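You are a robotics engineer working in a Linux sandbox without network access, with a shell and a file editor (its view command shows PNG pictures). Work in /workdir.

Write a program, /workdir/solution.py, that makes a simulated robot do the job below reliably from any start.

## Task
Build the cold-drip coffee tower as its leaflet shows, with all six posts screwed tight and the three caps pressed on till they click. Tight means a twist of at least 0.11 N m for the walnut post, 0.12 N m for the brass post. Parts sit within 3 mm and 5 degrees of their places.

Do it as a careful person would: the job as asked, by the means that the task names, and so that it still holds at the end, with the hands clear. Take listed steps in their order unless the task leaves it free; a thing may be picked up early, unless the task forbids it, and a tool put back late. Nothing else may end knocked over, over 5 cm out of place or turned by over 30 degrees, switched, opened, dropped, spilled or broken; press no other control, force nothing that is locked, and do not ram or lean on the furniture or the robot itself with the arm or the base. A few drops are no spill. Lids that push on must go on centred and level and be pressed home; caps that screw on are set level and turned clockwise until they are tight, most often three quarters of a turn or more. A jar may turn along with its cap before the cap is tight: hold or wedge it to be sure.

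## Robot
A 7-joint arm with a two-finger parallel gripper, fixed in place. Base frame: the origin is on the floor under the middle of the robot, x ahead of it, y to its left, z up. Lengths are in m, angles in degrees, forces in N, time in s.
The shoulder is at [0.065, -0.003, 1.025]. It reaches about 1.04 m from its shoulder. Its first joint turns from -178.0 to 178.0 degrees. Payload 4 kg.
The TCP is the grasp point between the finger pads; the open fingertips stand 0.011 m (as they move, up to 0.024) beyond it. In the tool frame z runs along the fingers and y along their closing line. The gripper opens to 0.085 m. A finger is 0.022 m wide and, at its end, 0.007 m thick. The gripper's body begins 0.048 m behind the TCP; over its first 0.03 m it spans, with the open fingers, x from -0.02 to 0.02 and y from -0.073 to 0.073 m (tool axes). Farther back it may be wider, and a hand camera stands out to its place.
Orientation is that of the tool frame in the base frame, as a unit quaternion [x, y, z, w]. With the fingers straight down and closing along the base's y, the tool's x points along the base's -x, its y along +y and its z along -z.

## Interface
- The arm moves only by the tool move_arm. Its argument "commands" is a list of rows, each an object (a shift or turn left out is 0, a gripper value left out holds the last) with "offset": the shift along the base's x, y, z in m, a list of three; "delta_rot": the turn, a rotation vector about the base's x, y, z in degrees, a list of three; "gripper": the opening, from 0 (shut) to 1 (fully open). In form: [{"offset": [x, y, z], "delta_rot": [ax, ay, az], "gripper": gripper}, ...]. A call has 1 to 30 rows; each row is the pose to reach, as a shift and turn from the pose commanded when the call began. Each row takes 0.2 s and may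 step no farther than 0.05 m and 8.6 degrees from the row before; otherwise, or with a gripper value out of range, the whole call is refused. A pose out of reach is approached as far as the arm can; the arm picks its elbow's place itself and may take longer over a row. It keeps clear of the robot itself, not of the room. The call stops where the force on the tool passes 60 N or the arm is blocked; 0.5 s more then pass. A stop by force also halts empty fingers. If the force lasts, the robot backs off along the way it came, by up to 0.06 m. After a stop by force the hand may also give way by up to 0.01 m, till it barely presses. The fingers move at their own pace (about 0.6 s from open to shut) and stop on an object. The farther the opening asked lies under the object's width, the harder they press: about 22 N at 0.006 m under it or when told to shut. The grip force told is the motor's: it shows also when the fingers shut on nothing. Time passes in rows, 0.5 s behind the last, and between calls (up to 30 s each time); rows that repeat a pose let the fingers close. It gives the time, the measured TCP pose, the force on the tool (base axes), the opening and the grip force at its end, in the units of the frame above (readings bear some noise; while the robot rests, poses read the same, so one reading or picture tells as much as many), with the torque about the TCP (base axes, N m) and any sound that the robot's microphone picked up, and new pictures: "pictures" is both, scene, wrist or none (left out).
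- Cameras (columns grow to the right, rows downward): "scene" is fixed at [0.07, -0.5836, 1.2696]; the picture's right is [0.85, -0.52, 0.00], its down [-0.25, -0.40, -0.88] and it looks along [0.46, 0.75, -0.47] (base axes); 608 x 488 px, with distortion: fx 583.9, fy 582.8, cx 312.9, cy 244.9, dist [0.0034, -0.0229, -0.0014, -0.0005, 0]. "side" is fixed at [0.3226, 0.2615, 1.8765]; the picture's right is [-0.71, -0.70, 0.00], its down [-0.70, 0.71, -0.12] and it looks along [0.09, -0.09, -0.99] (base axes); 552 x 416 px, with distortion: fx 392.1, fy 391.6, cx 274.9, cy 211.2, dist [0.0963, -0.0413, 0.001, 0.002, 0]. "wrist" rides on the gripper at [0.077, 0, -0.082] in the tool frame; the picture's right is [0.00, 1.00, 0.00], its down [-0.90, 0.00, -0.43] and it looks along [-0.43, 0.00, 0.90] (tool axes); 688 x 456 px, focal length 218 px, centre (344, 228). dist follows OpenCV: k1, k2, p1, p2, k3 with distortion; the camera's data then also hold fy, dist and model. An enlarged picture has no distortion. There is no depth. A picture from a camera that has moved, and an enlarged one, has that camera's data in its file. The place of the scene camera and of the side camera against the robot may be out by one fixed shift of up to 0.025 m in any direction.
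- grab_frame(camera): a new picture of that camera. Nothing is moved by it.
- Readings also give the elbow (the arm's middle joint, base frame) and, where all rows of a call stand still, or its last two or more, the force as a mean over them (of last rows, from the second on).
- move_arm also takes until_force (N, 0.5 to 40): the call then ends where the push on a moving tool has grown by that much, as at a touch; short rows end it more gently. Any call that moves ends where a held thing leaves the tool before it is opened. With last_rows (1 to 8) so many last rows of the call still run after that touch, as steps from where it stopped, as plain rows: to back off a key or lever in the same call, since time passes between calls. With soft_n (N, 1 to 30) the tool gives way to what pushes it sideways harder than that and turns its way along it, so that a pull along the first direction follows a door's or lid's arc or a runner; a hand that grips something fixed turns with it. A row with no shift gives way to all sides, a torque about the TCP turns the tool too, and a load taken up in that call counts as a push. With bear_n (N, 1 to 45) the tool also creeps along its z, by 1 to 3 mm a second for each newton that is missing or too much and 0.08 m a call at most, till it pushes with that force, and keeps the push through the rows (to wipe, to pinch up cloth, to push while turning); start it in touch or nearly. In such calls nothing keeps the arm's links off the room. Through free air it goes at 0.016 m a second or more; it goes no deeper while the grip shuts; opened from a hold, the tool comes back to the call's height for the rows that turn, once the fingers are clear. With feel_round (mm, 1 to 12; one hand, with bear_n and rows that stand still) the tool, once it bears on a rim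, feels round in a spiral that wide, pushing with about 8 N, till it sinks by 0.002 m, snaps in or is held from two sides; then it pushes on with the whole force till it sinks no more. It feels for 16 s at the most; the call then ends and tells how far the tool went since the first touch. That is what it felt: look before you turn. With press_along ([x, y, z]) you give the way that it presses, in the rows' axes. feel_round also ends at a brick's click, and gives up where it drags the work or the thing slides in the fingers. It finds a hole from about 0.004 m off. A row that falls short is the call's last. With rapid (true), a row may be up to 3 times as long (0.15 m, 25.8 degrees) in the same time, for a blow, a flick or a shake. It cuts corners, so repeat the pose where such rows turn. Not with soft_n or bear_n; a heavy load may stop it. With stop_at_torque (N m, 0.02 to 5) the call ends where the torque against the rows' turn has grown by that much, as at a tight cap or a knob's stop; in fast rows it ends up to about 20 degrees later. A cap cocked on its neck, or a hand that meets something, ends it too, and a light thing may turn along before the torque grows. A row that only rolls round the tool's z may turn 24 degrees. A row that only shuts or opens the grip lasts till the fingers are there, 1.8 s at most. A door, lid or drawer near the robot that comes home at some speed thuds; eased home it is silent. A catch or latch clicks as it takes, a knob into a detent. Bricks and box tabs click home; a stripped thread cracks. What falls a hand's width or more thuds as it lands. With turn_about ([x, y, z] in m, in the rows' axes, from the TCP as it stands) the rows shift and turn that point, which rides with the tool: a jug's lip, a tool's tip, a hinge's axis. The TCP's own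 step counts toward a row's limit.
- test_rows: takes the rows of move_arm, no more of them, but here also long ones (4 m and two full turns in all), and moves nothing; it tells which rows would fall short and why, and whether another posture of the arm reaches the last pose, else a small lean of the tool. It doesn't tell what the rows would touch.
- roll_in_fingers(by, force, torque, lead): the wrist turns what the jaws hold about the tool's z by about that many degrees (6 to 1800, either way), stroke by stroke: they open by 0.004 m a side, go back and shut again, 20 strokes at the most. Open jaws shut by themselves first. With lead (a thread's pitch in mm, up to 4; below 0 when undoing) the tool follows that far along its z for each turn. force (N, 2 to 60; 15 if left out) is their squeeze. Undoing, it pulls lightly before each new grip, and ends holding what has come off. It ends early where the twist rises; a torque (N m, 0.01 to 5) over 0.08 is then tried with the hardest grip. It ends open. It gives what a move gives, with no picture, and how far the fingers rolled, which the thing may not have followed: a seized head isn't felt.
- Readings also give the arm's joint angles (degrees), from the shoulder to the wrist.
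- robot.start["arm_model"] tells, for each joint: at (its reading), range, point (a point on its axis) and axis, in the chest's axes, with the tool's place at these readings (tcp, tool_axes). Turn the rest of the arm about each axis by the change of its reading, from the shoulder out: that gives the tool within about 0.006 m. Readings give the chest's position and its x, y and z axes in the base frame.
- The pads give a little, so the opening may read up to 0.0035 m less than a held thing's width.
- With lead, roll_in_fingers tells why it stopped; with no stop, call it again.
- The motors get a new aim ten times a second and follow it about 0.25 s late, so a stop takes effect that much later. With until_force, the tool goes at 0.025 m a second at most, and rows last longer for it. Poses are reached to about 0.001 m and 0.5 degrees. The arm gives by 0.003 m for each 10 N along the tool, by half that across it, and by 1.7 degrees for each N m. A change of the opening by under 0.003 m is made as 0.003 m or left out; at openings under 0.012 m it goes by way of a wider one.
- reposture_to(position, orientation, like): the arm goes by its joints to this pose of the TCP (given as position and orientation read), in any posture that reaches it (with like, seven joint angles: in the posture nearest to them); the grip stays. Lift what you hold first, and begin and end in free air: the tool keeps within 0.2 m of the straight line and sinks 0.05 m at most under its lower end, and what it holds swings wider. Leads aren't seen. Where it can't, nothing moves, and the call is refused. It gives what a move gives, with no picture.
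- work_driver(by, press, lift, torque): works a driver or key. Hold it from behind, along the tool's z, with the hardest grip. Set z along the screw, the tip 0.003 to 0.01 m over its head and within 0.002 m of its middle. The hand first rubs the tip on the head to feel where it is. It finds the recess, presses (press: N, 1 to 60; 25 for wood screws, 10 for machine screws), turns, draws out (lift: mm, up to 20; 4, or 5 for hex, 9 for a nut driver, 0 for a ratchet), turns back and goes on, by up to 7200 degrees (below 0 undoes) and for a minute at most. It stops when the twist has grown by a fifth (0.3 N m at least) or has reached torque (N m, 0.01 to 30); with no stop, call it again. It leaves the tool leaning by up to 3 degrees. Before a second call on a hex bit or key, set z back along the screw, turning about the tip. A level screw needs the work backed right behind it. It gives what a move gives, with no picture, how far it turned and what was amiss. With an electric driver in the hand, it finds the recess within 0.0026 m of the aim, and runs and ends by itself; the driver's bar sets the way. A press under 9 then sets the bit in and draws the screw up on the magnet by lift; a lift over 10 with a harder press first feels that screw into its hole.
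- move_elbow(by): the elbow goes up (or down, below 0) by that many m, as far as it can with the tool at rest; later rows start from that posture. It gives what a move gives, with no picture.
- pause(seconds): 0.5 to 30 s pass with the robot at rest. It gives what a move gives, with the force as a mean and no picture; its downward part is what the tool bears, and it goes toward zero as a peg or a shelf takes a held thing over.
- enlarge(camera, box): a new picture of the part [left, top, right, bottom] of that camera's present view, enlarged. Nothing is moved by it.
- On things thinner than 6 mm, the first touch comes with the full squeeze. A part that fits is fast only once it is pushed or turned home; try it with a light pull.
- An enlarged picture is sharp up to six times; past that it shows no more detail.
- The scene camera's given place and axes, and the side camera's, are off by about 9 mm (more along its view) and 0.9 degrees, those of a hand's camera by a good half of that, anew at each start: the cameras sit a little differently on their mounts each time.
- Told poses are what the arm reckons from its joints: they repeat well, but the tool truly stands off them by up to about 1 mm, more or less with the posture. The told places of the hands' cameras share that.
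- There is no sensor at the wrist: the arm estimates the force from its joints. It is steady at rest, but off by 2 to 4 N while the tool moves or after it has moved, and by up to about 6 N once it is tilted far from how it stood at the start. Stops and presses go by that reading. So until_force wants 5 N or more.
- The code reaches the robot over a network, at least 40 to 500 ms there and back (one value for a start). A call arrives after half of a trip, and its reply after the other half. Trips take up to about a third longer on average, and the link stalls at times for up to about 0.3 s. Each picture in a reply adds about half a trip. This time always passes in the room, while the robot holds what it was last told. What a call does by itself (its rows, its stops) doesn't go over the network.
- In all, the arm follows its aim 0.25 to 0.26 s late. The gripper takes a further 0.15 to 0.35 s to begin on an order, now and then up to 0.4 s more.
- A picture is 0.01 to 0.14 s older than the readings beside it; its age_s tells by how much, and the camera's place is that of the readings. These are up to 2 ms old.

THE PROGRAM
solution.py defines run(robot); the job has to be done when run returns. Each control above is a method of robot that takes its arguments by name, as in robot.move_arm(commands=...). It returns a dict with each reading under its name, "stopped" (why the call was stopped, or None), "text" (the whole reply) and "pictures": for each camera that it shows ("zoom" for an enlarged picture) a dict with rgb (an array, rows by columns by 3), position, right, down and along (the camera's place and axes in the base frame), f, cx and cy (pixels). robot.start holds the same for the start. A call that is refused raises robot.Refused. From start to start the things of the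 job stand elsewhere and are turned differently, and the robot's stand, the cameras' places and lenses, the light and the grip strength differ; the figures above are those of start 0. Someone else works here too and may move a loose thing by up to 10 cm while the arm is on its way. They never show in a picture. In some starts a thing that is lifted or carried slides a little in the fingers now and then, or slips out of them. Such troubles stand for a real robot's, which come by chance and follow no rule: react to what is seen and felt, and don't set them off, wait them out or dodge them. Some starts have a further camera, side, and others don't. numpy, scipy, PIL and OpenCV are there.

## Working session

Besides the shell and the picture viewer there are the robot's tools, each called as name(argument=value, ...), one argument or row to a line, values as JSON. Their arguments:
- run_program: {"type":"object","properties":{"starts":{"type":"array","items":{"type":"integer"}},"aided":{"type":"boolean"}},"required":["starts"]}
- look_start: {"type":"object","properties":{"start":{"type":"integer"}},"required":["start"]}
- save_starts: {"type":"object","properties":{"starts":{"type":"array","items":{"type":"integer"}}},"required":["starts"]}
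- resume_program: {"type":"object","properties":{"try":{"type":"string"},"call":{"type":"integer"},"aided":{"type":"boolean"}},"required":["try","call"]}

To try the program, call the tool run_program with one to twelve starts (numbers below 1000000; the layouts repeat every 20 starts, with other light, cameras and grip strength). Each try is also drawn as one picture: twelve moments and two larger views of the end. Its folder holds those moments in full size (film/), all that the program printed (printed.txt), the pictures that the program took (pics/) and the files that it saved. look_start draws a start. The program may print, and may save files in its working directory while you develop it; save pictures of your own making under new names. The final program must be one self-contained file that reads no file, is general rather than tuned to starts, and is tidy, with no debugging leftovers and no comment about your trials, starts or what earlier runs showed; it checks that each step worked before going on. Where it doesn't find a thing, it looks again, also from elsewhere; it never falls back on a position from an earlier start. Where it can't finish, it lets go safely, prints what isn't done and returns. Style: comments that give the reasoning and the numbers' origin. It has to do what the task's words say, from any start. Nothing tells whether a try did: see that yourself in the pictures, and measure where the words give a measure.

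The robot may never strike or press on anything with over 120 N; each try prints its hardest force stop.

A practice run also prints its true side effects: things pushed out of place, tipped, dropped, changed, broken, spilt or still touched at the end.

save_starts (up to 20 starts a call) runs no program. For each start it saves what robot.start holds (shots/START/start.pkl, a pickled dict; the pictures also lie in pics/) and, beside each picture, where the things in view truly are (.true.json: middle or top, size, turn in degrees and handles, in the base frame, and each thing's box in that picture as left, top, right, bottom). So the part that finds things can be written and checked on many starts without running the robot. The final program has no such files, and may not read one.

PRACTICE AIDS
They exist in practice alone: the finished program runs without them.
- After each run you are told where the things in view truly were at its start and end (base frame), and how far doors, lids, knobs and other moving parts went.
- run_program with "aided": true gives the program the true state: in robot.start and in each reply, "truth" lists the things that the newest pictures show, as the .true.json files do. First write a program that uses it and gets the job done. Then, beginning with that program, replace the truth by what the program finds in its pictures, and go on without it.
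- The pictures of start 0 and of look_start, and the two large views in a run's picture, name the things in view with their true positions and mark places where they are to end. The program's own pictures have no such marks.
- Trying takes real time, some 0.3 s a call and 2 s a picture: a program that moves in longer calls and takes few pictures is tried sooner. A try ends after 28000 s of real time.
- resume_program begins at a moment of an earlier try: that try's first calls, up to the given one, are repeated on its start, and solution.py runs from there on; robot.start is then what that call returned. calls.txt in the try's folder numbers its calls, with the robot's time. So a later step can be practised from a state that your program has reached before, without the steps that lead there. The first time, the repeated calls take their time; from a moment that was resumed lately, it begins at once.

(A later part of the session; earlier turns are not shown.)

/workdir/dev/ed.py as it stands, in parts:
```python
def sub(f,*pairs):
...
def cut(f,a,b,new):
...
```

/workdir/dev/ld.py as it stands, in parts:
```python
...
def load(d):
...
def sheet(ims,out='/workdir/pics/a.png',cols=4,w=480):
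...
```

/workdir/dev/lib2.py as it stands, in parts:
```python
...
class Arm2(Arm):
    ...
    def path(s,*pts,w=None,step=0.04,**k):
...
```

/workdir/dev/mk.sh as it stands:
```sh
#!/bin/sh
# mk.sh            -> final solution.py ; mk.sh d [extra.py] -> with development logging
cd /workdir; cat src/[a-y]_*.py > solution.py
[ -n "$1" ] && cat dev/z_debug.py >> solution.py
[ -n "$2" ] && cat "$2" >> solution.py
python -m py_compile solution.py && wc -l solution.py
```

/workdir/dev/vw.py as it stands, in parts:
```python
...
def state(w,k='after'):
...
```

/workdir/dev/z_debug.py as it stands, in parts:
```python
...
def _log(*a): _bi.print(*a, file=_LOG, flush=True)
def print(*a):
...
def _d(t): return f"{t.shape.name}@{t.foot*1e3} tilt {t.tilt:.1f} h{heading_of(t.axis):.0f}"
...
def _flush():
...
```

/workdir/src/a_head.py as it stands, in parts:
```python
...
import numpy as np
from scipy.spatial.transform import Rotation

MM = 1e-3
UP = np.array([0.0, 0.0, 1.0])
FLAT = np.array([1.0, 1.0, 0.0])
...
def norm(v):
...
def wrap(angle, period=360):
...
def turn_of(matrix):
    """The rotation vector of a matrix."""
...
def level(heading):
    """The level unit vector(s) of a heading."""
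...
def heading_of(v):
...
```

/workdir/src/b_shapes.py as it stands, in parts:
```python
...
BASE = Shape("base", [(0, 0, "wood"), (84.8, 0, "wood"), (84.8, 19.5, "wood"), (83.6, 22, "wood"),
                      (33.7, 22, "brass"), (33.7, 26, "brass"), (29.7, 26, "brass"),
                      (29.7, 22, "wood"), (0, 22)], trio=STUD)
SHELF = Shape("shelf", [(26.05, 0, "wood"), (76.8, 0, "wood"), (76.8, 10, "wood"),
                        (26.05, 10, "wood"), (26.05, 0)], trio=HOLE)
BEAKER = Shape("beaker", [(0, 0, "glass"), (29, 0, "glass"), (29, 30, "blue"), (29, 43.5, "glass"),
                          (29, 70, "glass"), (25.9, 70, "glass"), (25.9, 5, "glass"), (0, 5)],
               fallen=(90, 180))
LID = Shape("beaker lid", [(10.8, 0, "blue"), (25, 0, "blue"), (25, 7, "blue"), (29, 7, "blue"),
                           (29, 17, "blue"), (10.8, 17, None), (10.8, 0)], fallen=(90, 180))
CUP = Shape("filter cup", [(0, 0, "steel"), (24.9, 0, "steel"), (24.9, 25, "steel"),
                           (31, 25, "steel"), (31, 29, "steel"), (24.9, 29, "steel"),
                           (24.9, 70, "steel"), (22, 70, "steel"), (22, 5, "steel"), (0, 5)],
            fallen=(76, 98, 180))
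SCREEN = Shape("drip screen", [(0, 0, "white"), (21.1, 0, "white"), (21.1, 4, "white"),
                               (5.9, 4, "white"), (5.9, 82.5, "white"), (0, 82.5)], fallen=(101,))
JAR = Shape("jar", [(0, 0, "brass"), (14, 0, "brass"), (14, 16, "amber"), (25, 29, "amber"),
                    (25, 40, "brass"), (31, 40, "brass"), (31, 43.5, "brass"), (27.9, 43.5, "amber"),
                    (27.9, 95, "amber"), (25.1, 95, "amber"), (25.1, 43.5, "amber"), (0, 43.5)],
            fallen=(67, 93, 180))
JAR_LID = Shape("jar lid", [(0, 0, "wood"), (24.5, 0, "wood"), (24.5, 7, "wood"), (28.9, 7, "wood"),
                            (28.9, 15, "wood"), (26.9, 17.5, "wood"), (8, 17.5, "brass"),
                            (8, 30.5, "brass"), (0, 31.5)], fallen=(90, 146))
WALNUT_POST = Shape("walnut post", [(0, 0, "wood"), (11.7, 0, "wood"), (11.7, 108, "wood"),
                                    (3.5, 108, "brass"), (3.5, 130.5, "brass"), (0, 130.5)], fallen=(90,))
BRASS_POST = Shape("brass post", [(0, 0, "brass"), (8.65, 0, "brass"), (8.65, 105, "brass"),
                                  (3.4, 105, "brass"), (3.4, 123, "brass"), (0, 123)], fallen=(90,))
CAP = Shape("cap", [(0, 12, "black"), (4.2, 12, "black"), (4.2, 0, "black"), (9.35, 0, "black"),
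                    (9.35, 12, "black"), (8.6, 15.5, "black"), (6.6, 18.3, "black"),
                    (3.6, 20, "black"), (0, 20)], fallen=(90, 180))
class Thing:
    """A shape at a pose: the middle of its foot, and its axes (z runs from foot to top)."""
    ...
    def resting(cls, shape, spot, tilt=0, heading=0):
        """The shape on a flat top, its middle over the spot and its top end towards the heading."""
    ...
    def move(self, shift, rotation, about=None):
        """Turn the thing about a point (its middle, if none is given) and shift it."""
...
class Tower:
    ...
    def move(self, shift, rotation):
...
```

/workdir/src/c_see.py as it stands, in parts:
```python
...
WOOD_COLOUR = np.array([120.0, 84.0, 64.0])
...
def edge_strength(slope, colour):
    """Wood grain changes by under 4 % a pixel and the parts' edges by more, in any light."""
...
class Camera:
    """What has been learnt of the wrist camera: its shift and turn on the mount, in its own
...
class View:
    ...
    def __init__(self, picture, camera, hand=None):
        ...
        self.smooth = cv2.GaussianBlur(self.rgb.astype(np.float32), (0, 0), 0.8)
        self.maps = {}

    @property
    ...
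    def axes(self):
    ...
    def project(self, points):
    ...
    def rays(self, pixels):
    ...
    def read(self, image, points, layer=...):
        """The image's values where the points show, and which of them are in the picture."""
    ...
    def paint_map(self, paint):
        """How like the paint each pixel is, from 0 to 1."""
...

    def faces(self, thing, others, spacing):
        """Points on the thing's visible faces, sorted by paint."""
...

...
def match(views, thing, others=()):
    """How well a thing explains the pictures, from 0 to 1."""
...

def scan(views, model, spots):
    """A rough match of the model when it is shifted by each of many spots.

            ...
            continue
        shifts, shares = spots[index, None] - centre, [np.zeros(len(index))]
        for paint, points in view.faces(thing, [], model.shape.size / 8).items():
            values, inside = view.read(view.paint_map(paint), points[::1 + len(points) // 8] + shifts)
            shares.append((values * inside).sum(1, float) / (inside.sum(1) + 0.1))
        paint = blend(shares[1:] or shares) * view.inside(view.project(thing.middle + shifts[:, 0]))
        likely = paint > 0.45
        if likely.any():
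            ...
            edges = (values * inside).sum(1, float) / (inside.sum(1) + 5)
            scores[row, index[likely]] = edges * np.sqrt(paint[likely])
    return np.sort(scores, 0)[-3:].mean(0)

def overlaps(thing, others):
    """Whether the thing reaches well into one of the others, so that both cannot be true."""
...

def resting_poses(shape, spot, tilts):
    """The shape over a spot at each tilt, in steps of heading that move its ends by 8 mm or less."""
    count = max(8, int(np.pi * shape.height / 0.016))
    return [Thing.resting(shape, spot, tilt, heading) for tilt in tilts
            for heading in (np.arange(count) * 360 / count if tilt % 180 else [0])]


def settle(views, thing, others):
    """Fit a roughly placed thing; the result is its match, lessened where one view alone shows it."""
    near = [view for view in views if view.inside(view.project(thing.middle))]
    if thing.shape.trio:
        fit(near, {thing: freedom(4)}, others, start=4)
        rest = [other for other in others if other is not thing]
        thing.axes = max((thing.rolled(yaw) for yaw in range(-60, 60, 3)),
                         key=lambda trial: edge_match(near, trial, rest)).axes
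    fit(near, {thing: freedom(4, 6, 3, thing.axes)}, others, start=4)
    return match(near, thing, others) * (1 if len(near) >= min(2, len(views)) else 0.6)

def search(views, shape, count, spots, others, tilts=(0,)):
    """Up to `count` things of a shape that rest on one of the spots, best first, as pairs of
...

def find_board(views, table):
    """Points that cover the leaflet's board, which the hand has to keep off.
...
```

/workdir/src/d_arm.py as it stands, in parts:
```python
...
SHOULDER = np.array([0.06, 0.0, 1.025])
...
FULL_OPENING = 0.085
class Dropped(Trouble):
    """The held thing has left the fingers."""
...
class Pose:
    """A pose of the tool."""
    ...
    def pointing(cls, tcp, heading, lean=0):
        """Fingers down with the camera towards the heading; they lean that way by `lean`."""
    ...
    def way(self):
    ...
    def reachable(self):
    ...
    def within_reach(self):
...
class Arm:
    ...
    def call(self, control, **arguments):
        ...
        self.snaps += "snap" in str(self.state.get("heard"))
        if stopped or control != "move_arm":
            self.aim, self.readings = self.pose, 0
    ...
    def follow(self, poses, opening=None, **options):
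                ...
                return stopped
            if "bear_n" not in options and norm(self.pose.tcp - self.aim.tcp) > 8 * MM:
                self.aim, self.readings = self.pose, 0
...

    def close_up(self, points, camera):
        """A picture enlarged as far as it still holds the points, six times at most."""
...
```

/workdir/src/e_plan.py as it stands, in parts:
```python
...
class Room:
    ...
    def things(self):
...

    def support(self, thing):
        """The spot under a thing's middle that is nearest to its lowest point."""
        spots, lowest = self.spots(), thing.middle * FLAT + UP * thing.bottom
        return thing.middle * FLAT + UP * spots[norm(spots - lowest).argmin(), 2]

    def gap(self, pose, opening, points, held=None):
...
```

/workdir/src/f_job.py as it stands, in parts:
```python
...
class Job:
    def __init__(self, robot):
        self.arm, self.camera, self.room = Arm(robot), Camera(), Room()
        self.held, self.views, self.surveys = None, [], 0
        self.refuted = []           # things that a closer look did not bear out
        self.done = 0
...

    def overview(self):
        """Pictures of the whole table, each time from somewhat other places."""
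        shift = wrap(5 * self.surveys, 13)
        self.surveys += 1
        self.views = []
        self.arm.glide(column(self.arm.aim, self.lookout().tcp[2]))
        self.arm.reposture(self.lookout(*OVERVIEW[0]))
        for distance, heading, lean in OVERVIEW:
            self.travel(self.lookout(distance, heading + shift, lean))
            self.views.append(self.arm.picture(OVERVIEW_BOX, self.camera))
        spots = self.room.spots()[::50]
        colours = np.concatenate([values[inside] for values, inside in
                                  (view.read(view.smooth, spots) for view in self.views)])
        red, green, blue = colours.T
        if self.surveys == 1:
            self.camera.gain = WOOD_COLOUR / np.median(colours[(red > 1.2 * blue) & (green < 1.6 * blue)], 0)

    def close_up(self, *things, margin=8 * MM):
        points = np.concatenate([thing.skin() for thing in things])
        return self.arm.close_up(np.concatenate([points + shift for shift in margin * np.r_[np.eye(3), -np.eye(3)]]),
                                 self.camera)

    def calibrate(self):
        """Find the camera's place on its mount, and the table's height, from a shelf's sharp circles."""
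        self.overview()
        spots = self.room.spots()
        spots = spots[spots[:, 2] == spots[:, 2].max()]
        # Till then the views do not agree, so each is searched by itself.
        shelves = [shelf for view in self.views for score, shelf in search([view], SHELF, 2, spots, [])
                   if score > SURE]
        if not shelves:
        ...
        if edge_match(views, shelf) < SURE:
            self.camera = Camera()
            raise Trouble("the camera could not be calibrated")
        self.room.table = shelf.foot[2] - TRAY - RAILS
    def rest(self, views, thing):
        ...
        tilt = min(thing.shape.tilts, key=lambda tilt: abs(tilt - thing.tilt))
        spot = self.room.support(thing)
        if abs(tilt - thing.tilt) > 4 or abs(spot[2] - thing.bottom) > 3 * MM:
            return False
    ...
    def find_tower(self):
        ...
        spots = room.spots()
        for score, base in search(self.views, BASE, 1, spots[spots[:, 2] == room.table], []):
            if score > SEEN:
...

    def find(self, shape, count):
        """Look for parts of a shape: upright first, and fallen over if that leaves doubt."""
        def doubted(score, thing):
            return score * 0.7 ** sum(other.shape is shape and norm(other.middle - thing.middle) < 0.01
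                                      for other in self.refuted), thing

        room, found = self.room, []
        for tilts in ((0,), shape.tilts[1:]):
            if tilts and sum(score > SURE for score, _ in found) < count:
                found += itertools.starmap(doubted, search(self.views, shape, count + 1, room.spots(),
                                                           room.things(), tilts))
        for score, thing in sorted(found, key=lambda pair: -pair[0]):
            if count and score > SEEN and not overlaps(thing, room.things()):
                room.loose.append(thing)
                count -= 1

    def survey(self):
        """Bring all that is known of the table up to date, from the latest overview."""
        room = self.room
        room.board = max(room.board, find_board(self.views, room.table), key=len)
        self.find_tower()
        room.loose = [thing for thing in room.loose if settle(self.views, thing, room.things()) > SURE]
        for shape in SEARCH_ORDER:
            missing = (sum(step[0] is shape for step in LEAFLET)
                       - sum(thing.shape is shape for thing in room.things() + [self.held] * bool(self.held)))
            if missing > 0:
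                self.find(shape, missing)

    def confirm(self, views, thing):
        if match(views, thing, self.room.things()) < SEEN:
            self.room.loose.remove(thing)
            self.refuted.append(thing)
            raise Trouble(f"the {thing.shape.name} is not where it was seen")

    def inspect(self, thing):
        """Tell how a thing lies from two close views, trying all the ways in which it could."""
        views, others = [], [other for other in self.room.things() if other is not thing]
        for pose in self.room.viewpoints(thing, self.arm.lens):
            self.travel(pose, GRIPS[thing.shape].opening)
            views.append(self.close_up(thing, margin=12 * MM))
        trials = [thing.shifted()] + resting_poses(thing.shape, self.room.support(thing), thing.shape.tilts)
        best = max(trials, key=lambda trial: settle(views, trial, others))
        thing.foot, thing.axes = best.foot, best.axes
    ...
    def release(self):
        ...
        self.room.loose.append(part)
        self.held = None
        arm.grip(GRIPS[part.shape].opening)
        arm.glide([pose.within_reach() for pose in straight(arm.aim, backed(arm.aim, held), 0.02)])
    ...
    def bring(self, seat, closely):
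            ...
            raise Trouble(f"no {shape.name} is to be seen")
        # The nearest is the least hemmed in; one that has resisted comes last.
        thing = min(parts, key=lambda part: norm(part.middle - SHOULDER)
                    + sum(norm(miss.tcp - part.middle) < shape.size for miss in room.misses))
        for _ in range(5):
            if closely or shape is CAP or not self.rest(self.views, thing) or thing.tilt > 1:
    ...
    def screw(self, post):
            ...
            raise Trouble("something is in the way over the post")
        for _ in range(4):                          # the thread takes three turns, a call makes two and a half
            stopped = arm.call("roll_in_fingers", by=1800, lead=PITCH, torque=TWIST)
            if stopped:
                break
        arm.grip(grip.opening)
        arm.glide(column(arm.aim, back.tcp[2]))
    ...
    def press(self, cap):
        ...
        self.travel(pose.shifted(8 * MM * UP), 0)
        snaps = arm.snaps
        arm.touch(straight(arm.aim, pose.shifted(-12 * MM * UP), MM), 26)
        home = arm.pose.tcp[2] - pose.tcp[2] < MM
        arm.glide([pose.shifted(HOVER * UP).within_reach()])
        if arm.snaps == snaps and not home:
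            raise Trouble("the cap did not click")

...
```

```bash
cd /workdir/runs; grep -h "heard" 011_start{63,66,72}/dbg.txt | sed -E 's/p=.*el=[-0-9]*//' | cut -c1-150; python - <<'E'
import json
T=json.load(open('/workdir/shots/12/pics/000_scene.true.json'))
print([k for k in T]); print([t for t in T['things'] if t['name']=='post cap'])
E
sed -n '/^confirm 241/,/^## .254/p' 011_start72/dbg.txt | cut -c1-200 | tail -9
```

```text
  271 move_a 21 {'until_force': 26} t=1101  {'heard': 'snap'} 
  422 move_a 21 {'until_force': 26} t=1497  {'heard': 'snap'} 
  249 move_a 10 {'until_force': 10} t=1069  {'heard': 'snap'} stopped in row 10: the force on the tool changed by as much as was asked; the commanded 
['time_s', 'things']
[{'name': 'post cap', 'centre': [0.658, 0.278, 0.759], 'size': [0.019, 0.019, 0.02], 'yaw': -80.0, 'tilt': 86, 'foot_top_z': [0.746, 0.773], 'box': [286, 180, 301, 193]}, {'name': 'post cap', 'centre': [0.461, 0.227, 0.768], 'size': [0.019, 0.019, 0.02], 'yaw': -123.0, 'tilt': 0, 'foot_top_z': [0.758, 0.778], 'box': [199, 219, 212, 235]}]
sight 248 held moved [0.5 0.6 0.2] [-0.2  0.1  0. ] goal [ 580.8  101.3 1003.7] moved [ 0.2 -0.3 -0. ] yaw 0.9 e=0.84 p=0.87 tower=0.68
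  249 move_a 10 {'until_force': 10} t=1069 p=[ 582.1  100.5 1033.5] e=[0. 0. 0.] F=[ 1.2 -2.3 -1.1] w=18.8 j=[10 36 -2 58  1 92  4] el=10 {'heard': 'snap'} stopped in row 10: the force on the tool cha
LOWERED cap foot off [-0.  -0.4  0.8] tilt 0.3
  250 move_a 1  t=1070 p=[ 582.1  100.7 1034.6] e=[0.  0.2 1.1] F=[ 1.3 -0.1 -1.1] w=32.4 j=[10 37 -2 57  1 93  4] el=10  
  251 move_a 3  t=1071 p=[ 586.9  102.3 1079.2] e=[0.3 0.6 0.9] F=[ 0.1 -0.4 -0.1] w=32.4 j=[ 10  38  -2  47   1 102   5] el=9  
accept 252 cap [-0.4 -0.   1.3] tilt 0.2 m=0.63
  253 move_a 6  t=1074 p=[ 580.5  101.  1057.1] e=[-0.3 -0.3  0.6] F=[ 0.2 -0.8  0. ] w=0.0 j=[10 31 -1 62  0 86  0] el=9  
  254 move_a 21 {'until_force': 26} t=1079 p=[ 580.5  100.8 1049.2] e=[-0.3 -0.5 12.7] F=[-3.6 -1.9 18.6] w=0.0 j=[10 31 -1 65  1 84 -1] el=8  
## [254 t=1079 rt=1794]   the arm fell short of its aim
```

```bash
cd /workdir; cat > /tmp/e1.py <<'E'
import sys; sys.path.insert(0,'dev')
from ed import *
sub('src/a_head.py',("from scipy.spatial.transform import Rotation","from scipy.spatial import KDTree\nfrom scipy.spatial.transform import Rotation"))
sub('src/c_see.py',
("        self.maps = {}\n","        self.maps, self.before = {}, None       # `before` may be an earlier view from this place\n"),
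("    def faces(self, thing, others, spacing):",'''    def change_map(self):
        """How clearly each pixel differs from the earlier view, from 0 to 1; 0.5 if there is none."""
        if "change" not in self.maps:
            change = np.full(self.rgb.shape[:2], 0.5)
            if self.before:
                # The two eyes are under a mm apart, so any likely distance serves to align them.
                pixels = np.moveaxis(np.indices(change.shape)[::-1], 0, -1)
                source = self.before.project(self.eye + 0.5 * self.rays(pixels.reshape(-1, 2)))
                earlier = cv2.remap(self.before.smooth, source.reshape(pixels.shape).astype(np.float32), None,
                                    cv2.INTER_LINEAR, borderMode=cv2.BORDER_REPLICATE)
                earlier *= np.median(self.smooth / (earlier + 1), (0, 1))
                difference = norm(cv2.GaussianBlur(self.smooth - earlier, (0, 0), 1))
                change = cv2.GaussianBlur(edge_strength(difference / 2, self.smooth), (0, 0), 1.5)
            self.maps["change"] = change.astype("f2")
        return self.maps["change"]

    def faces(self, thing, others, spacing):'''),
('''def scan(views, model, spots):''','''def novelty(views, thing, others=()):
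    """The share of the thing's faces that looks different from the earlier views."""
    values = [values[inside] for view in views if view.before
              for points in view.faces(thing, others, thing.shape.size / 12).values()
              for values, inside in [view.read(view.change_map(), points)]]
    return sum(v.sum(dtype=float) for v in values) / (sum(map(len, values)) + 5)


def scan(views, model, spots):'''),
('''        shifts, shares = spots[index, None] - centre, [np.zeros(len(index))]
        for paint, points in view.faces(thing, [], model.shape.size / 8).items():
            values, inside = view.read(view.paint_map(paint), points[::1 + len(points) // 8] + shifts)
            shares.append((values * inside).sum(1, float) / (inside.sum(1) + 0.1))
''','''        shifts, shares = spots[index, None] - centre, [np.zeros(len(index))]
        faces = view.faces(thing, [], model.shape.size / 8)
        for paint, points in faces.items():
            values, inside = view.read(view.paint_map(paint), points[::1 + len(points) // 8] + shifts)
            shares.append((values * inside).sum(1, float) / (inside.sum(1) + 0.1))
'''),
('''            scores[row, index[likely]] = edges * np.sqrt(paint[likely])
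''','''            points = np.concatenate(list(faces.values()))
            change = view.read(view.change_map(), points[::1 + len(points) // 12] + shifts[likely])[0]
            scores[row, index[likely]] = edges * np.sqrt(paint[likely]) * (0.5 + change.mean(1, float))
'''),
)
cut('src/c_see.py','def resting_poses(','def settle(','''def resting_poses(shape, spot, tilts):
    """The shape over a spot at each tilt, in steps of heading that move its ends by 12 mm or less."""
    poses = []
    for tilt in tilts:
        count = max(8, int(np.pi * shape.size * np.sin(np.radians(tilt)) / 0.012)) if tilt % 180 else 1
        poses += [Thing.resting(shape, spot, tilt, heading) for heading in np.arange(count) * 360 / count]
    return poses


def any_poses(shape):
    """The shape with its middle at the origin, turned every way.  A shelf's two sides are alike."""
    tilts = range(0, 75, 12) if shape.trio else range(0, 181, 18 if shape.size > 0.05 else 45)
    return [pose.shifted(-pose.middle) for pose in resting_poses(shape, np.zeros(3), tilts)]


''')
cut('src/c_see.py','def search(','def find_board(','''def search(views, models, count, spots, others):
    """Up to `count` things that are one of the models shifted by one of the spots, best first, as
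    pairs of match and thing.  Something new is likelier to be the part that is missed."""
    rough = []
    for model in models:
        scores = scan(views, model, spots)
        for _ in range(4 * count + 6):
            best = scores.argmax()
            rough.append((scores[best], model.shifted(spots[best])))
            scores[norm((spots - spots[best])[:, :2]) < model.shape.radius] = 0
    fine, starts = [], []
    for score, thing in sorted(rough, key=lambda pair: -pair[0]):
        if score < 0.08 or len(fine) > 2 * count + 2 * np.sqrt(len(models)):
            break
        # Three tries at one place are enough, or they would crowd out the other places.
        if sum(norm(start - thing.middle) < thing.shape.size / 3 for start in starts) < 3 + len(models) // 25:
            if not overlaps(thing, others):
                starts.append(thing.middle)
                fine.append((settle(views, thing, others) * (1 + novelty(views, thing, others) / 3), thing))
    found = []
    for score, thing in sorted(fine, key=lambda pair: -pair[0]):
        if len(found) < count and not overlaps(thing, list(others) + [t for _, t in found]):
            found.append((score, thing))
    return found


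''')
sub('src/d_arm.py',
('''        if stopped or control != "move_arm":''','''        if stopped or control != "move_arm" or "bear_n" in arguments:'''),
('''            if "bear_n" not in options and norm(''','''            if not options and norm('''))
sub('src/e_plan.py',
('''    def support(self, thing):
        """The spot under a thing's middle that is nearest to its lowest point."""
        spots, lowest = self.spots(), thing.middle * FLAT + UP * thing.bottom
        return thing.middle * FLAT + UP * spots[norm(spots - lowest).argmin(), 2]
''','''    def supports(self, thing):
        """The spots under a thing's middle, those nearest to its lowest point first."""
        spots = self.spots()
        heights = {self.table, *spots[norm((spots - thing.middle) * FLAT) < 4 * MM, 2]}
        return [thing.middle * FLAT + UP * z for z in sorted(heights, key=lambda z: abs(z - thing.bottom))]

    def changes(self, views, shape):
        """Where the middle of a fallen part may be: near something that could bear it, and such
        that most views show something new and of its paints there."""
        grid = self.spots()
        grid = grid[grid[:, 2] == self.table]
        bearers, reach, places = KDTree(self.obstacles()), shape.size / 2, []
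        maps = [view.change_map() * np.max([view.paint_map(p) for p in shape.paints if p], 0) for view in views]
        if shape.trio:      # a shelf's middle is a hole
            maps = [cv2.dilate(image.astype("f4"), np.ones((51, 51))) for image in maps]
        for height in np.arange(min(shape.radius, shape.height / 2), 0.36, 6 * MM):
            layer, votes, seen = grid + UP * height, 0, 0
            for view, image in zip(views, maps):
                values, inside = view.read(image, layer)
                votes, seen = votes + (values > 0.25) * inside, seen + inside
            layer = layer[(votes >= 2) & (votes >= 0.55 * seen)]
            gaps = bearers.query(layer, distance_upper_bound=reach)[0]
            places.append(layer[(gaps > 3 * MM) & ((gaps < reach) | (height < min(reach, 0.04) + TRAY))])
        return np.concatenate(places)
'''))
f='src/f_job.py'
cut(f,'    def overview(self):','    def close_up(','''    def overview(self):
        """Pictures of the whole table.  They are always taken from the same places, so that what
        has changed since the first ones stands out."""
        self.arm.glide(column(self.arm.aim, self.lookout().tcp[2]))
        self.arm.reposture(self.lookout(*OVERVIEW[0]))
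        views = []
        for place in OVERVIEW:
            self.travel(self.lookout(*place))
            views.append(self.arm.picture(OVERVIEW_BOX, self.camera))
        for view, first in zip(views, self.first_views):
            view.before = first
        self.views, self.first_views = views, self.first_views or list(views)

    def look_around(self, centre):
        """Further, slanting pictures, which see behind and under things; each time from other sides."""
        self.rounds += 1
        outward = heading_of(centre - SHOULDER) + wrap(17 * self.rounds, 45)
        for heading in outward + np.array([85, 40, 0, -40, -85]):
            tcp = centre * FLAT - 0.2 * level(heading) + UP * (self.room.table + 0.3)
            pose = Pose.pointing(tcp, heading, 28).within_reach()
            if pose.reachable() and self.room.column_gaps([pose], FULL_OPENING, self.room.obstacles()).min() > CLEAR:
                self.travel(pose)
                self.views.append(self.arm.picture(OVERVIEW_BOX, self.camera))

''')
sub(f,
("        self.held, self.views, self.surveys = None, [], 0\n","        self.held, self.lost_at = None, None\n        self.views, self.first_views, self.rounds = [], [], 0\n"),
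('''        self.overview()
        spots = self.room.spots()
        spots = spots[spots[:, 2] == spots[:, 2].max()]
''','''        self.camera, self.first_views = Camera(), []
        self.overview()
        spots = self.room.spots()
        spots = spots[spots[:, 2] == spots[:, 2].max()]
        colours = np.concatenate([values[inside] for values, inside in
                                  (view.read(view.smooth, spots[::17]) for view in self.views)])
        red, green, blue = colours.T
        self.camera.gain = WOOD_COLOUR / np.median(colours[(red > 1.2 * blue) & (green < 1.6 * blue)], 0)
'''),
('''        shelves = [shelf for view in self.views for score, shelf in search([view], SHELF, 2, spots, [])
                   if score > SURE]''','''        shelves = [shelf for view in self.views
                   for score, shelf in search([view], [Thing(SHELF, np.zeros(3))], 2, spots, []) if score > SURE]'''),
("            self.camera = Camera()\n            raise","            raise"),
("        spot = self.room.support(thing)\n","        spot = self.room.supports(thing)[0]\n"),
("search(self.views, BASE, 1, spots","search(self.views, [Thing(BASE, np.zeros(3))], 1, spots"),
('''        trials = [thing.shifted()] + resting_poses(thing.shape, self.room.support(thing), thing.shape.tilts)
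''','''        shape, spots = thing.shape, self.room.supports(thing)
        trials = [thing.shifted(), thing.shifted()]
        trials[1].move(0, 180 * thing.axes[:, 0])           # end for end
        for spot in spots[:2]:
            trials += [pose for pose in resting_poses(shape, spot, shape.tilts)
                       if shape is CAP or abs(pose.axis @ thing.axis) > 0.9]
'''),
('''        # The nearest is the least hemmed in; one that has resisted comes last.
        thing = min(parts, key=lambda part: norm(part.middle - SHOULDER)
                    + sum(norm(miss.tcp - part.middle) < shape.size for miss in room.misses))
''','''        # One that has fallen comes first, before the tower grows round it; then the nearest, which
        # is the least hemmed in.  One that has resisted comes last.
        thing = min(parts, key=lambda part: norm(part.middle - SHOULDER)
                    - 1.5 * (part.tilt > 20 or part.bottom > room.table + 0.02)
                    + sum(norm(miss.tcp - part.middle) < shape.size for miss in room.misses))
'''),
('''        for _ in range(4):                          # the thread takes three turns, a call makes two and a half
            stopped = arm.call("roll_in_fingers", by=1800, lead=PITCH, torque=TWIST)
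            if stopped:
                break
''','''        for _ in range(5):                          # the thread takes three turns, a call makes two and a half
            stopped = arm.call("roll_in_fingers", by=1800, lead=PITCH, torque=TWIST)
            if stopped and "strokes slip" not in stopped:
                break
'''),
('''        snaps = arm.snaps
        arm.touch(straight(arm.aim, pose.shifted(-12 * MM * UP), MM), 26)
        home = arm.pose.tcp[2] - pose.tcp[2] < MM
        arm.glide([pose.shifted(HOVER * UP).within_reach()])
        if arm.snaps == snaps and not home:
''','''        # The arm gives by nearly 1 mm for each newton.
        pressed = arm.touch(straight(arm.aim, pose.shifted(-25 * MM * UP), 1.2 * MM), 24)
        arm.glide([pose.shifted(HOVER * UP).within_reach()])
        if not pressed and arm.snaps < sum(part.shape is CAP for part in self.room.tower.parts):
'''),
('''        self.overview()
        self.survey()

    def persist''','''        self.overview()
        self.survey()

    def persist'''),
('''                    self.held = None
        raise''','''                    self.held, self.lost_at = None, self.arm.pose.tcp
        raise'''),
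)
cut(f,'    def find(self, shape, count):','    def confirm(','''    def find(self, shape, count):
        """Look for parts of a shape: upright first, then fallen over, then leaning anyhow."""
        def stages():
            yield resting_poses(shape, np.zeros(3), [0]), room.spots()
            yield resting_poses(shape, np.zeros(3), shape.tilts[1:]), room.spots()
            if self.views[0].before:
                yield any_poses(shape), room.changes(self.views, shape)

        room, found = self.room, []
        for models, spots in stages():
            for score, thing in search(self.views, models, count + 1, spots, room.things()) if len(spots) else []:
                doubts = sum(other.shape is shape and norm(other.middle - thing.middle) < shape.size / 4
                             for other in self.refuted)
                found.append((score * 0.7 ** doubts, thing))
            if sum(score > SURE for score, _ in found) >= count:
                break
        for score, thing in sorted(found, key=lambda pair: -pair[0]):
            if count and score > SEEN and not overlaps(thing, room.things()):
                room.loose.append(thing)
                count -= 1

    def missing(self, shape):
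        return sum(step[0] is shape for step in LEAFLET) - sum(thing.shape is shape for thing in self.room.things())

    def survey(self):
        """Bring all that is known of the table up to date, from the latest overview."""
        room = self.room
        room.board = max(room.board, find_board(self.views, room.table), key=len)
        self.find_tower()
        room.loose = [thing for thing in room.loose if settle(self.views, thing, room.things()) > SURE]
        for shape in filter(self.missing, SEARCH_ORDER):
            self.find(shape, self.missing(shape))
        if any(map(self.missing, SEARCH_ORDER)):
            self.look_around(room.tower.middle if self.lost_at is None or self.rounds % 2 == 0 else self.lost_at)
            for shape in filter(self.missing, SEARCH_ORDER):
                self.find(shape, self.missing(shape))

''')
E
python /tmp/e1.py; cat dev/ed.py; dev/mk.sh
cat > dev/z_drop.py <<'E'

# ============ development: deliberate drops with the truth logged (not part of the final program)
_DROP = dict(p=0.5, done=set(), rng=None, truth=[], first=0)
_travel = Job.travel
def _truth(job):
    _N[0] += 1; r = job.arm.robot.grab_frame(camera='scene'); T = r.get('truth') or []
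    return T['things'] if isinstance(T, dict) else T
def _tr(self, pose, opening=None):
    D = _DROP
    if D['rng'] is None: D['rng'] = np.random.default_rng(int(self.arm.wide['rgb'].sum()) % 100000)
    if self.held and _sys._getframe(1).f_code.co_name == 'lower' and not _sys._getframe(1).f_locals['seat'].on_table and self.done not in D['done'] and self.done >= D['first']:
        D['done'].add(self.done)
        if D['rng'].random() < D['p']:
            arm = self.arm; arm.raise_elbow()
            poses = self.room.route(arm.aim, pose, arm.opening, self.held, arm.posture)
            rows = [row for a, b in zip([arm.aim] + poses, poses) for row in straight(a, b)]
            k = int(len(rows) * D['rng'].uniform(0.15, 0.85)); rows = rows[max(0, k - 27) * 0:k + 3][:30]; k = min(k, len(rows) - 1)
            cmds = [{"offset": (p.tcp - arm.aim.tcp).tolist(), "delta_rot": turn_of(p.axes @ arm.aim.axes.T).tolist()} for p in rows]
            cmds[max(0, k - 1)]['gripper'] = min(1, (GRIPS[self.held.shape].width + .008) / .085)
            before = _truth(self); arm.aim = rows[-1]; name = self.held.shape.name
            try: arm.call('move_arm', commands=cmds)
            except Dropped: pass
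            arm.call('pause', seconds=3)
            _log('DROPPED', name, 'near', rows[k].tcp * 1e3)
            D['pending'] = before
            raise Dropped(f'(let go on purpose: {name})')
    return _travel(self, pose, opening)
Job.travel = _tr
_NAMES = {'tower base':BASE,'ring shelf':SHELF,'blue-banded beaker':BEAKER,'beaker lid':LID,'steel filter cup':CUP,'drip screen':SCREEN,'amber water jar':JAR,'jar lid':JAR_LID,'walnut post':WALNUT_POST,'brass post':BRASS_POST,'post cap':CAP}
_survey = Job.survey
def _sv(self):
    t0 = _time.process_time(); _survey(self); T = _truth(self); room = self.room
    _DROP['truth'].append((_N[0], T)); _pk.dump(_DROP['truth'], open('truths.pkl', 'wb'))
    old = _DROP.pop('pending', None)
    for t in T:
        s, c = _NAMES[t['name']], np.array(t['centre'])
        if s is BASE: continue
        moved = old is not None and all(norm(c - o['centre']) > .004 for o in old if o['name'] == t['name'])
        d = min([norm(u.middle - c) for u in room.things() if u.shape is s] + [1])
        if moved or d > .008:
            u = min([u for u in room.things() if u.shape is s], key=lambda u: norm(u.middle - c), default=None)
            _log('TRUTH', 'FOUND' if d <= .008 else 'MISSED', s.name, 'rel', (c - room.tower.parts[0].foot) * 1e3, 'tilt', t['tilt'], f'err {d*1e3:.0f} tilt {u.tilt if u else -1:.0f} cpu {_time.process_time()-t0:.0f}')
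        if d > .008 and c[2] > .7:
            room.loose = [u for u in room.loose if u.shape is not s or match(self.views, u, room.things()) > SURE]
            if self.missing(s) > 0:
                trials = [p.shifted(c - p.middle) for p in resting_poses(s, np.zeros(3), [t['tilt']])]
                sc = [settle(self.views, p, room.things()) for p in trials]
                room.loose.append(trials[int(np.argmax(sc))]); _log('TRUTH put', _d(room.loose[-1]), round(max(sc), 2))
    _flush(); _pk.dump(_V, open('views.pkl', 'wb'))
Job.survey = _sv
E
dev/mk.sh d dev/z_drop.py
```

```text
def sub(f,*pairs):
    s=open('/workdir/src/'+f).read()
    for a,b in pairs:
        assert s.count(a)==1,(f,a,s.count(a))
        s=s.replace(a,b)
    open('/workdir/src/'+f,'w').write(s)
def cut(f,a,b,new):
    s=open('/workdir/src/'+f).read(); i=s.index(a); j=s.index(b,i) if b else len(s)
    open('/workdir/src/'+f,'w').write(s[:i]+new+s[j:])
1600 solution.py
1722 solution.pyTraceback (most recent call last):
  File "/tmp/e1.py", line 3, in <module>
    sub('src/a_head.py',("from scipy.spatial.transform import Rotation","from scipy.spatial import KDTree\nfrom scipy.spatial.transform import Rotation"))
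    ~~~^^^^^^^^^^^^^^^^^^^^^^^^^^^^^^^^^^^^^^^^^^^^^^^^^^^^^^^^^^^^^^^^^^^^^^^^^^^^^^^^^^^^^^^^^^^^^^^^^^^^^^^^^^^^^^^^^^^^^^^^^^^^^^^^^^^^^^^^^^^^^^^^^^^
  File "/workdir/dev/ed.py", line 2, in sub
    s=open('/workdir/src/'+f).read()
      ~~~~^^^^^^^^^^^^^^^^^^^
FileNotFoundError: [Errno 2] No such file or directory: '/workdir/src/src/a_head.py'
```

```bash
cd /workdir; sed -i "s#'src/#'#g" /tmp/e1.py; python /tmp/e1.py; python - <<'E'
import sys; sys.path.insert(0,'dev')
from ed import *
sub('f_job.py',("        return sum(step[0] is shape for step in LEAFLET) - sum(thing.shape is shape for thing in self.room.things())",
"        known = sum(thing.shape is shape for thing in self.room.things())\n        return max(0, sum(step[0] is shape for step in LEAFLET) - known)"))
E
dev/mk.sh d dev/z_drop.py; cd dev; export OMP_NUM_THREADS=1 OPENBLAS_NUM_THREADS=1; cat > t9.py <<'E'
from vw import *
V=views('/workdir/runs/011_start60'); ks=[k for k in V if V[k].tag=='overview']
a=45
VS=[V[k] for k in ks[a:a+9]]; nxt=min(k for k in V if k>ks[a+8]); L,tw,_=state(V[nxt],'before')
for v,k in zip(VS,ks[:9]): v.before=V[k]
job=Job.__new__(Job); job.views=VS; job.refuted=[]; room=job.room=Room(); room.table=.7488; room.loose=[t for t in L if not (t.shape is WALNUT_POST and t.tilt>20)]; room.tower=tw
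t0=time.time(); C=room.changes(VS,WALNUT_POST); print(len(C),time.time()-t0,len(any_poses(WALNUT_POST)),len(np.unique(np.floor(C / 0.08) @ [1, 1e2, 1e4])))
t0=time.time(); r=search(VS,resting_poses(WALNUT_POST,np.zeros(3),[90]),2,room.spots(),room.things()); print([(s,t.middle,t.tilt) for s,t in r],time.time()-t0)
sheet([np.dstack([(v.change_map()*255).astype('u1')]*3) for v in VS],cols=3,w=400)
E
python t9.py
```

```text
1811 solution.py
32086 4.183845281600952 218 106
[(np.float64(0.30757163870341825), array([0.45, 0.67, 0.76]), np.float64(91.1009311468857)), (np.float64(0.2561940334868463), array([0.4 , 0.67, 0.77]), np.float64(87.58969159724403))] 44.64299654960632
```

```bash
cd /workdir; python - <<'E'
s=open('dev/z_drop.py').read()
s=s.replace("% 100000)\n","% 100000); D['first'] = int(D['rng'].choice([0, 2, 5, 8])); _log('FIRST', D['first'])\n").replace("p=0.5,","p=0.65,")
open('dev/z_drop.py','w').write(s)
E
dev/mk.sh d dev/z_drop.py
```

```text
1811 solution.py
```

run_program(
  starts=[64,67,69,71],
  aided=true,
)

```text
start 64: the program ran to its end; ended at 384 s after 119 calls; force stops 0; side effects: drip carafe is still touched; drip collar is still touched; picture: runs/012_start64/film.png
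truly, at the start (base frame, m): tower base middle [0.52, 0.1, 0.767], turned -90.0 degrees; ring shelf middle [0.468, -0.09, 0.771], turned -90.0 degrees; ring shelf middle [0.64, -0.09, 0.771], turned -90.0 degrees; blue-banded beaker middle [0.387, 0.497, 0.785], turned -25.0 degrees; beaker lid middle [0.44, -0.213, 0.766], turned -90.0 degrees; steel filter cup middle [0.585, 0.245, 0.793], turned -90.0 degrees; drip screen middle [0.53, -0.213, 0.799], turned -90.0 degrees; amber water jar middle [0.585, 0.32, 0.805], turned -90.0 degrees; jar lid middle [0.715, -0.21, 0.774], turned 87.0 degrees; walnut post middle [0.415, 0.415, 0.823], turned -90.0 degrees; brass post middle [0.48, 0.415, 0.819], turned -90.0 degrees; post cap middle [0.372, 0.075, 0.76], turned -171.0 degrees; walnut post middle [0.415, 0.355, 0.823], turned -90.0 degrees; brass post middle [0.48, 0.355, 0.819], turned -90.0 degrees; post cap middle [0.465, 0.24, 0.768], turned 0.0 degrees; walnut post middle [0.415, 0.295, 0.823], turned -90.0 degrees
truly, at the end (base frame, m): tower base middle [0.52, 0.1, 0.767], turned -90.0 degrees; ring shelf middle [0.468, -0.09, 0.771], turned -90.0 degrees; ring shelf middle [0.64, -0.09, 0.771], turned -90.0 degrees; blue-banded beaker middle [0.542, -0.351, 0.779], turned -113.0 degrees; beaker lid middle [0.5, -0.334, 0.775], turned -111.0 degrees; steel filter cup middle [0.585, 0.245, 0.793], turned -90.0 degrees; drip screen middle [0.53, -0.211, 0.799], turned -82.0 degrees; amber water jar middle [0.585, 0.32, 0.805], turned -90.0 degrees; jar lid middle [0.715, -0.21, 0.774], turned 87.0 degrees; walnut post middle [0.415, 0.415, 0.823], turned -90.0 degrees; brass post middle [0.48, 0.415, 0.819], turned -90.0 degrees; post cap middle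 [0.372, 0.075, 0.76], turned -171.0 degrees; walnut post middle [0.415, 0.355, 0.823], turned -90.0 degrees; brass post middle [0.48, 0.355, 0.819], turned -90.0 degrees; post cap middle [0.465, 0.24, 0.768], turned 0.0 degrees; walnut post middle [0.415, 0.295, 0.823], turned -90.0 degrees
[52 t=173 rt=323]   the part slipped out of the fingers
[77 t=253 rt=464]   the beaker lid is not where it was seen
[111 t=368 rt=641]   the arm fell short of its aim
[112 t=371 rt=646]   the arm fell short of its aim
[115 t=376 rt=658]   the arm fell short of its aim
[116 t=379 rt=664]   the arm fell short of its aim
[116 t=379 rt=664] Giving up, as 6 attempts have failed.  Not done: beaker lid, walnut post, walnut post, walnut post, shelf, filter cup, drip screen, brass post, brass post, brass post, shelf, cap, cap, cap, jar, jar lid
[119 t=384 rt=676]   the arm fell short of its aim

start 67: the program ran to its end; ended at 1027 s after 306 calls; force stops 0; side effects: drip high2 is still touched; picture: runs/012_start67/film.png
truly, at the start (base frame, m): tower base middle [0.62, 0.1, 0.767], turned -90.0 degrees; ring shelf middle [0.568, -0.09, 0.771], turned -90.0 degrees; ring shelf middle [0.74, -0.09, 0.771], turned -90.0 degrees; blue-banded beaker middle [0.684, 0.491, 0.785], turned 114.0 degrees; beaker lid middle [0.54, -0.213, 0.766], turned -90.0 degrees; steel filter cup middle [0.685, 0.245, 0.793], turned -90.0 degrees; drip screen middle [0.63, -0.213, 0.799], turned -90.0 degrees; amber water jar middle [0.685, 0.32, 0.805], turned -90.0 degrees; jar lid middle [0.725, -0.213, 0.774], turned -90.0 degrees; walnut post middle [0.515, 0.415, 0.823], turned -90.0 degrees; brass post middle [0.58, 0.415, 0.819], turned -90.0 degrees; post cap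 middle [0.784, 0.339, 0.76], turned -151.0 degrees; walnut post middle [0.515, 0.355, 0.823], turned -90.0 degrees; brass post middle [0.58, 0.355, 0.819], turned -90.0 degrees; post cap middle [0.58, 0.262, 0.768], turned 164.0 degrees; walnut post middle [0.515, 0.295, 0.823], turned -90.0 degrees
truly, at the end (base frame, m): tower base middle [0.631, 0.1, 0.767], turned -89.0 degrees; ring shelf middle [0.632, 0.099, 0.885], turned 30.0 degrees; ring shelf middle [0.74, -0.09, 0.771], turned -90.0 degrees; blue-banded beaker middle [0.632, 0.099, 0.807], turned 85.0 degrees; beaker lid middle [0.631, 0.099, 0.843], turned -29.0 degrees; steel filter cup middle [0.633, 0.099, 0.899], turned -120.0 degrees; drip screen middle [0.633, 0.1, 0.911], turned -42.0 degrees; amber water jar middle [0.685, 0.32, 0.805], turned -90.0 degrees; jar lid middle [0.725, -0.213, 0.774], turned -90.0 degrees; walnut post middle [0.601, 0.047, 0.837], turned -98.0 degrees; brass post middle [0.58, 0.415, 0.819], turned -90.0 degrees; post cap middle [0.784, 0.339, 0.76], turned -151.0 degrees; walnut post middle [0.6, 0.152, 0.837], turned -155.0 degrees; brass post middle [0.58, 0.355, 0.819], turned -90.0 degrees; post cap middle [0.58, 0.262, 0.768], turned 164.0 degrees; walnut post middle [0.692, 0.1, 0.837], turned -132.0 degrees
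[127 t=578 rt=912]   (let go on purpose: shelf)
[175 t=706 rt=1111]   (let go on purpose: filter cup)
[221 t=823 rt=1289]   (let go on purpose: drip screen)
[269 t=943 rt=1444]   (let go on purpose: brass post)
[306 t=1027 rt=1575]   the tower is not where it was seen
[306 t=1027 rt=1576]   there is no room to put the brass post down
[306 t=1027 rt=1576]   there is no room to put the brass post down
[306 t=1027 rt=1576]   there is no room to put the brass post down
[306 t=1027 rt=1576]   there is no room to put the brass post down
[306 t=1027 rt=1576] Giving up, as 6 attempts have failed.  Not done: brass post, brass post, brass post, shelf, cap, cap, cap, jar, jar lid
[306 t=1027 rt=1576]   there is no room to put the brass post down

start 69: the program ran to its end; ended at 1076 s after 330 calls; force stops 0; side effects: drip low0 on the floor; picture: runs/012_start69/film.png
truly, at the start (base frame, m): tower base middle [0.57, 0.15, 0.767], turned -90.0 degrees; ring shelf middle [0.518, -0.04, 0.771], turned -90.0 degrees; ring shelf middle [0.69, -0.04, 0.771], turned -90.0 degrees; blue-banded beaker middle [0.777, 0.245, 0.785], turned 178.0 degrees; beaker lid middle [0.49, -0.163, 0.766], turned -90.0 degrees; steel filter cup middle [0.643, 0.291, 0.793], turned -90.0 degrees; drip screen middle [0.58, -0.163, 0.799], turned -90.0 degrees; amber water jar middle [0.643, 0.366, 0.805], turned -90.0 degrees; jar lid middle [0.675, -0.163, 0.774], turned -90.0 degrees; walnut post middle [0.473, 0.461, 0.823], turned -90.0 degrees; brass post middle [0.538, 0.461, 0.819], turned -90.0 degrees; post cap middle [0.438, 0.094, 0.76], turned 54.0 degrees; walnut post middle [0.473, 0.401, 0.823], turned -90.0 degrees; brass post middle [0.538, 0.401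, 0.819], turned -90.0 degrees; post cap middle [0.523, 0.286, 0.768], turned 0.0 degrees; walnut post middle [0.473, 0.341, 0.823], turned -90.0 degrees
truly, at the end (base frame, m): tower base middle [0.57, 0.15, 0.767], turned -90.0 degrees; ring shelf middle [0.519, -0.038, 0.771], turned -90.0 degrees; ring shelf middle [0.69, -0.04, 0.771], turned -90.0 degrees; blue-banded beaker middle [0.57, 0.15, 0.807], turned 179.0 degrees; beaker lid middle [0.57, 0.15, 0.843], turned -52.0 degrees; steel filter cup middle [0.643, 0.292, 0.793], turned -90.0 degrees; drip screen middle [0.58, -0.163, 0.799], turned -90.0 degrees; amber water jar middle [0.643, 0.366, 0.805], turned -90.0 degrees; jar lid middle [0.675, -0.163, 0.774], turned -90.0 degrees; walnut post middle [-0.043, 0.725, 0.012], turned 93.0 degrees; brass post middle [0.538, 0.461, 0.819], turned -90.0 degrees; post cap middle [0.438, 0.094, 0.76], turned 54.0 degrees; walnut post middle [0.539, 0.203, 0.837], turned -161.0 degrees; brass post middle [0.538, 0.401, 0.819], turned -90.0 degrees; post cap middle [0.523, 0.286, 0.768], turned 0.0 degrees; walnut post middle [0.631, 0.15, 0.837], turned 20.0 degrees
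[51 t=154 rt=318]   (let go on purpose: beaker lid)
[99 t=279 rt=521]   (let go on purpose: walnut post)
[168 t=543 rt=1068]   (let go on purpose: walnut post)
[220 t=759 rt=1376]   (let go on purpose: walnut post)
[245 t=830 rt=1636]   the walnut post is not where it was seen
[266 t=863 rt=1861]   the camera cannot get at the walnut post
[287 t=923 rt=2068]   the camera cannot get at the walnut post
[308 t=983 rt=2278]   the camera cannot get at the walnut post
[329 t=1043 rt=2548]   the camera cannot get at the walnut post
[329 t=1043 rt=2548] Giving up, as 6 attempts have failed.  Not done: walnut post, shelf, filter cup, drip screen, brass post, brass post, brass post, shelf, cap, cap, cap, jar, jar lid

start 71: the simulator could not run this start; take another
```

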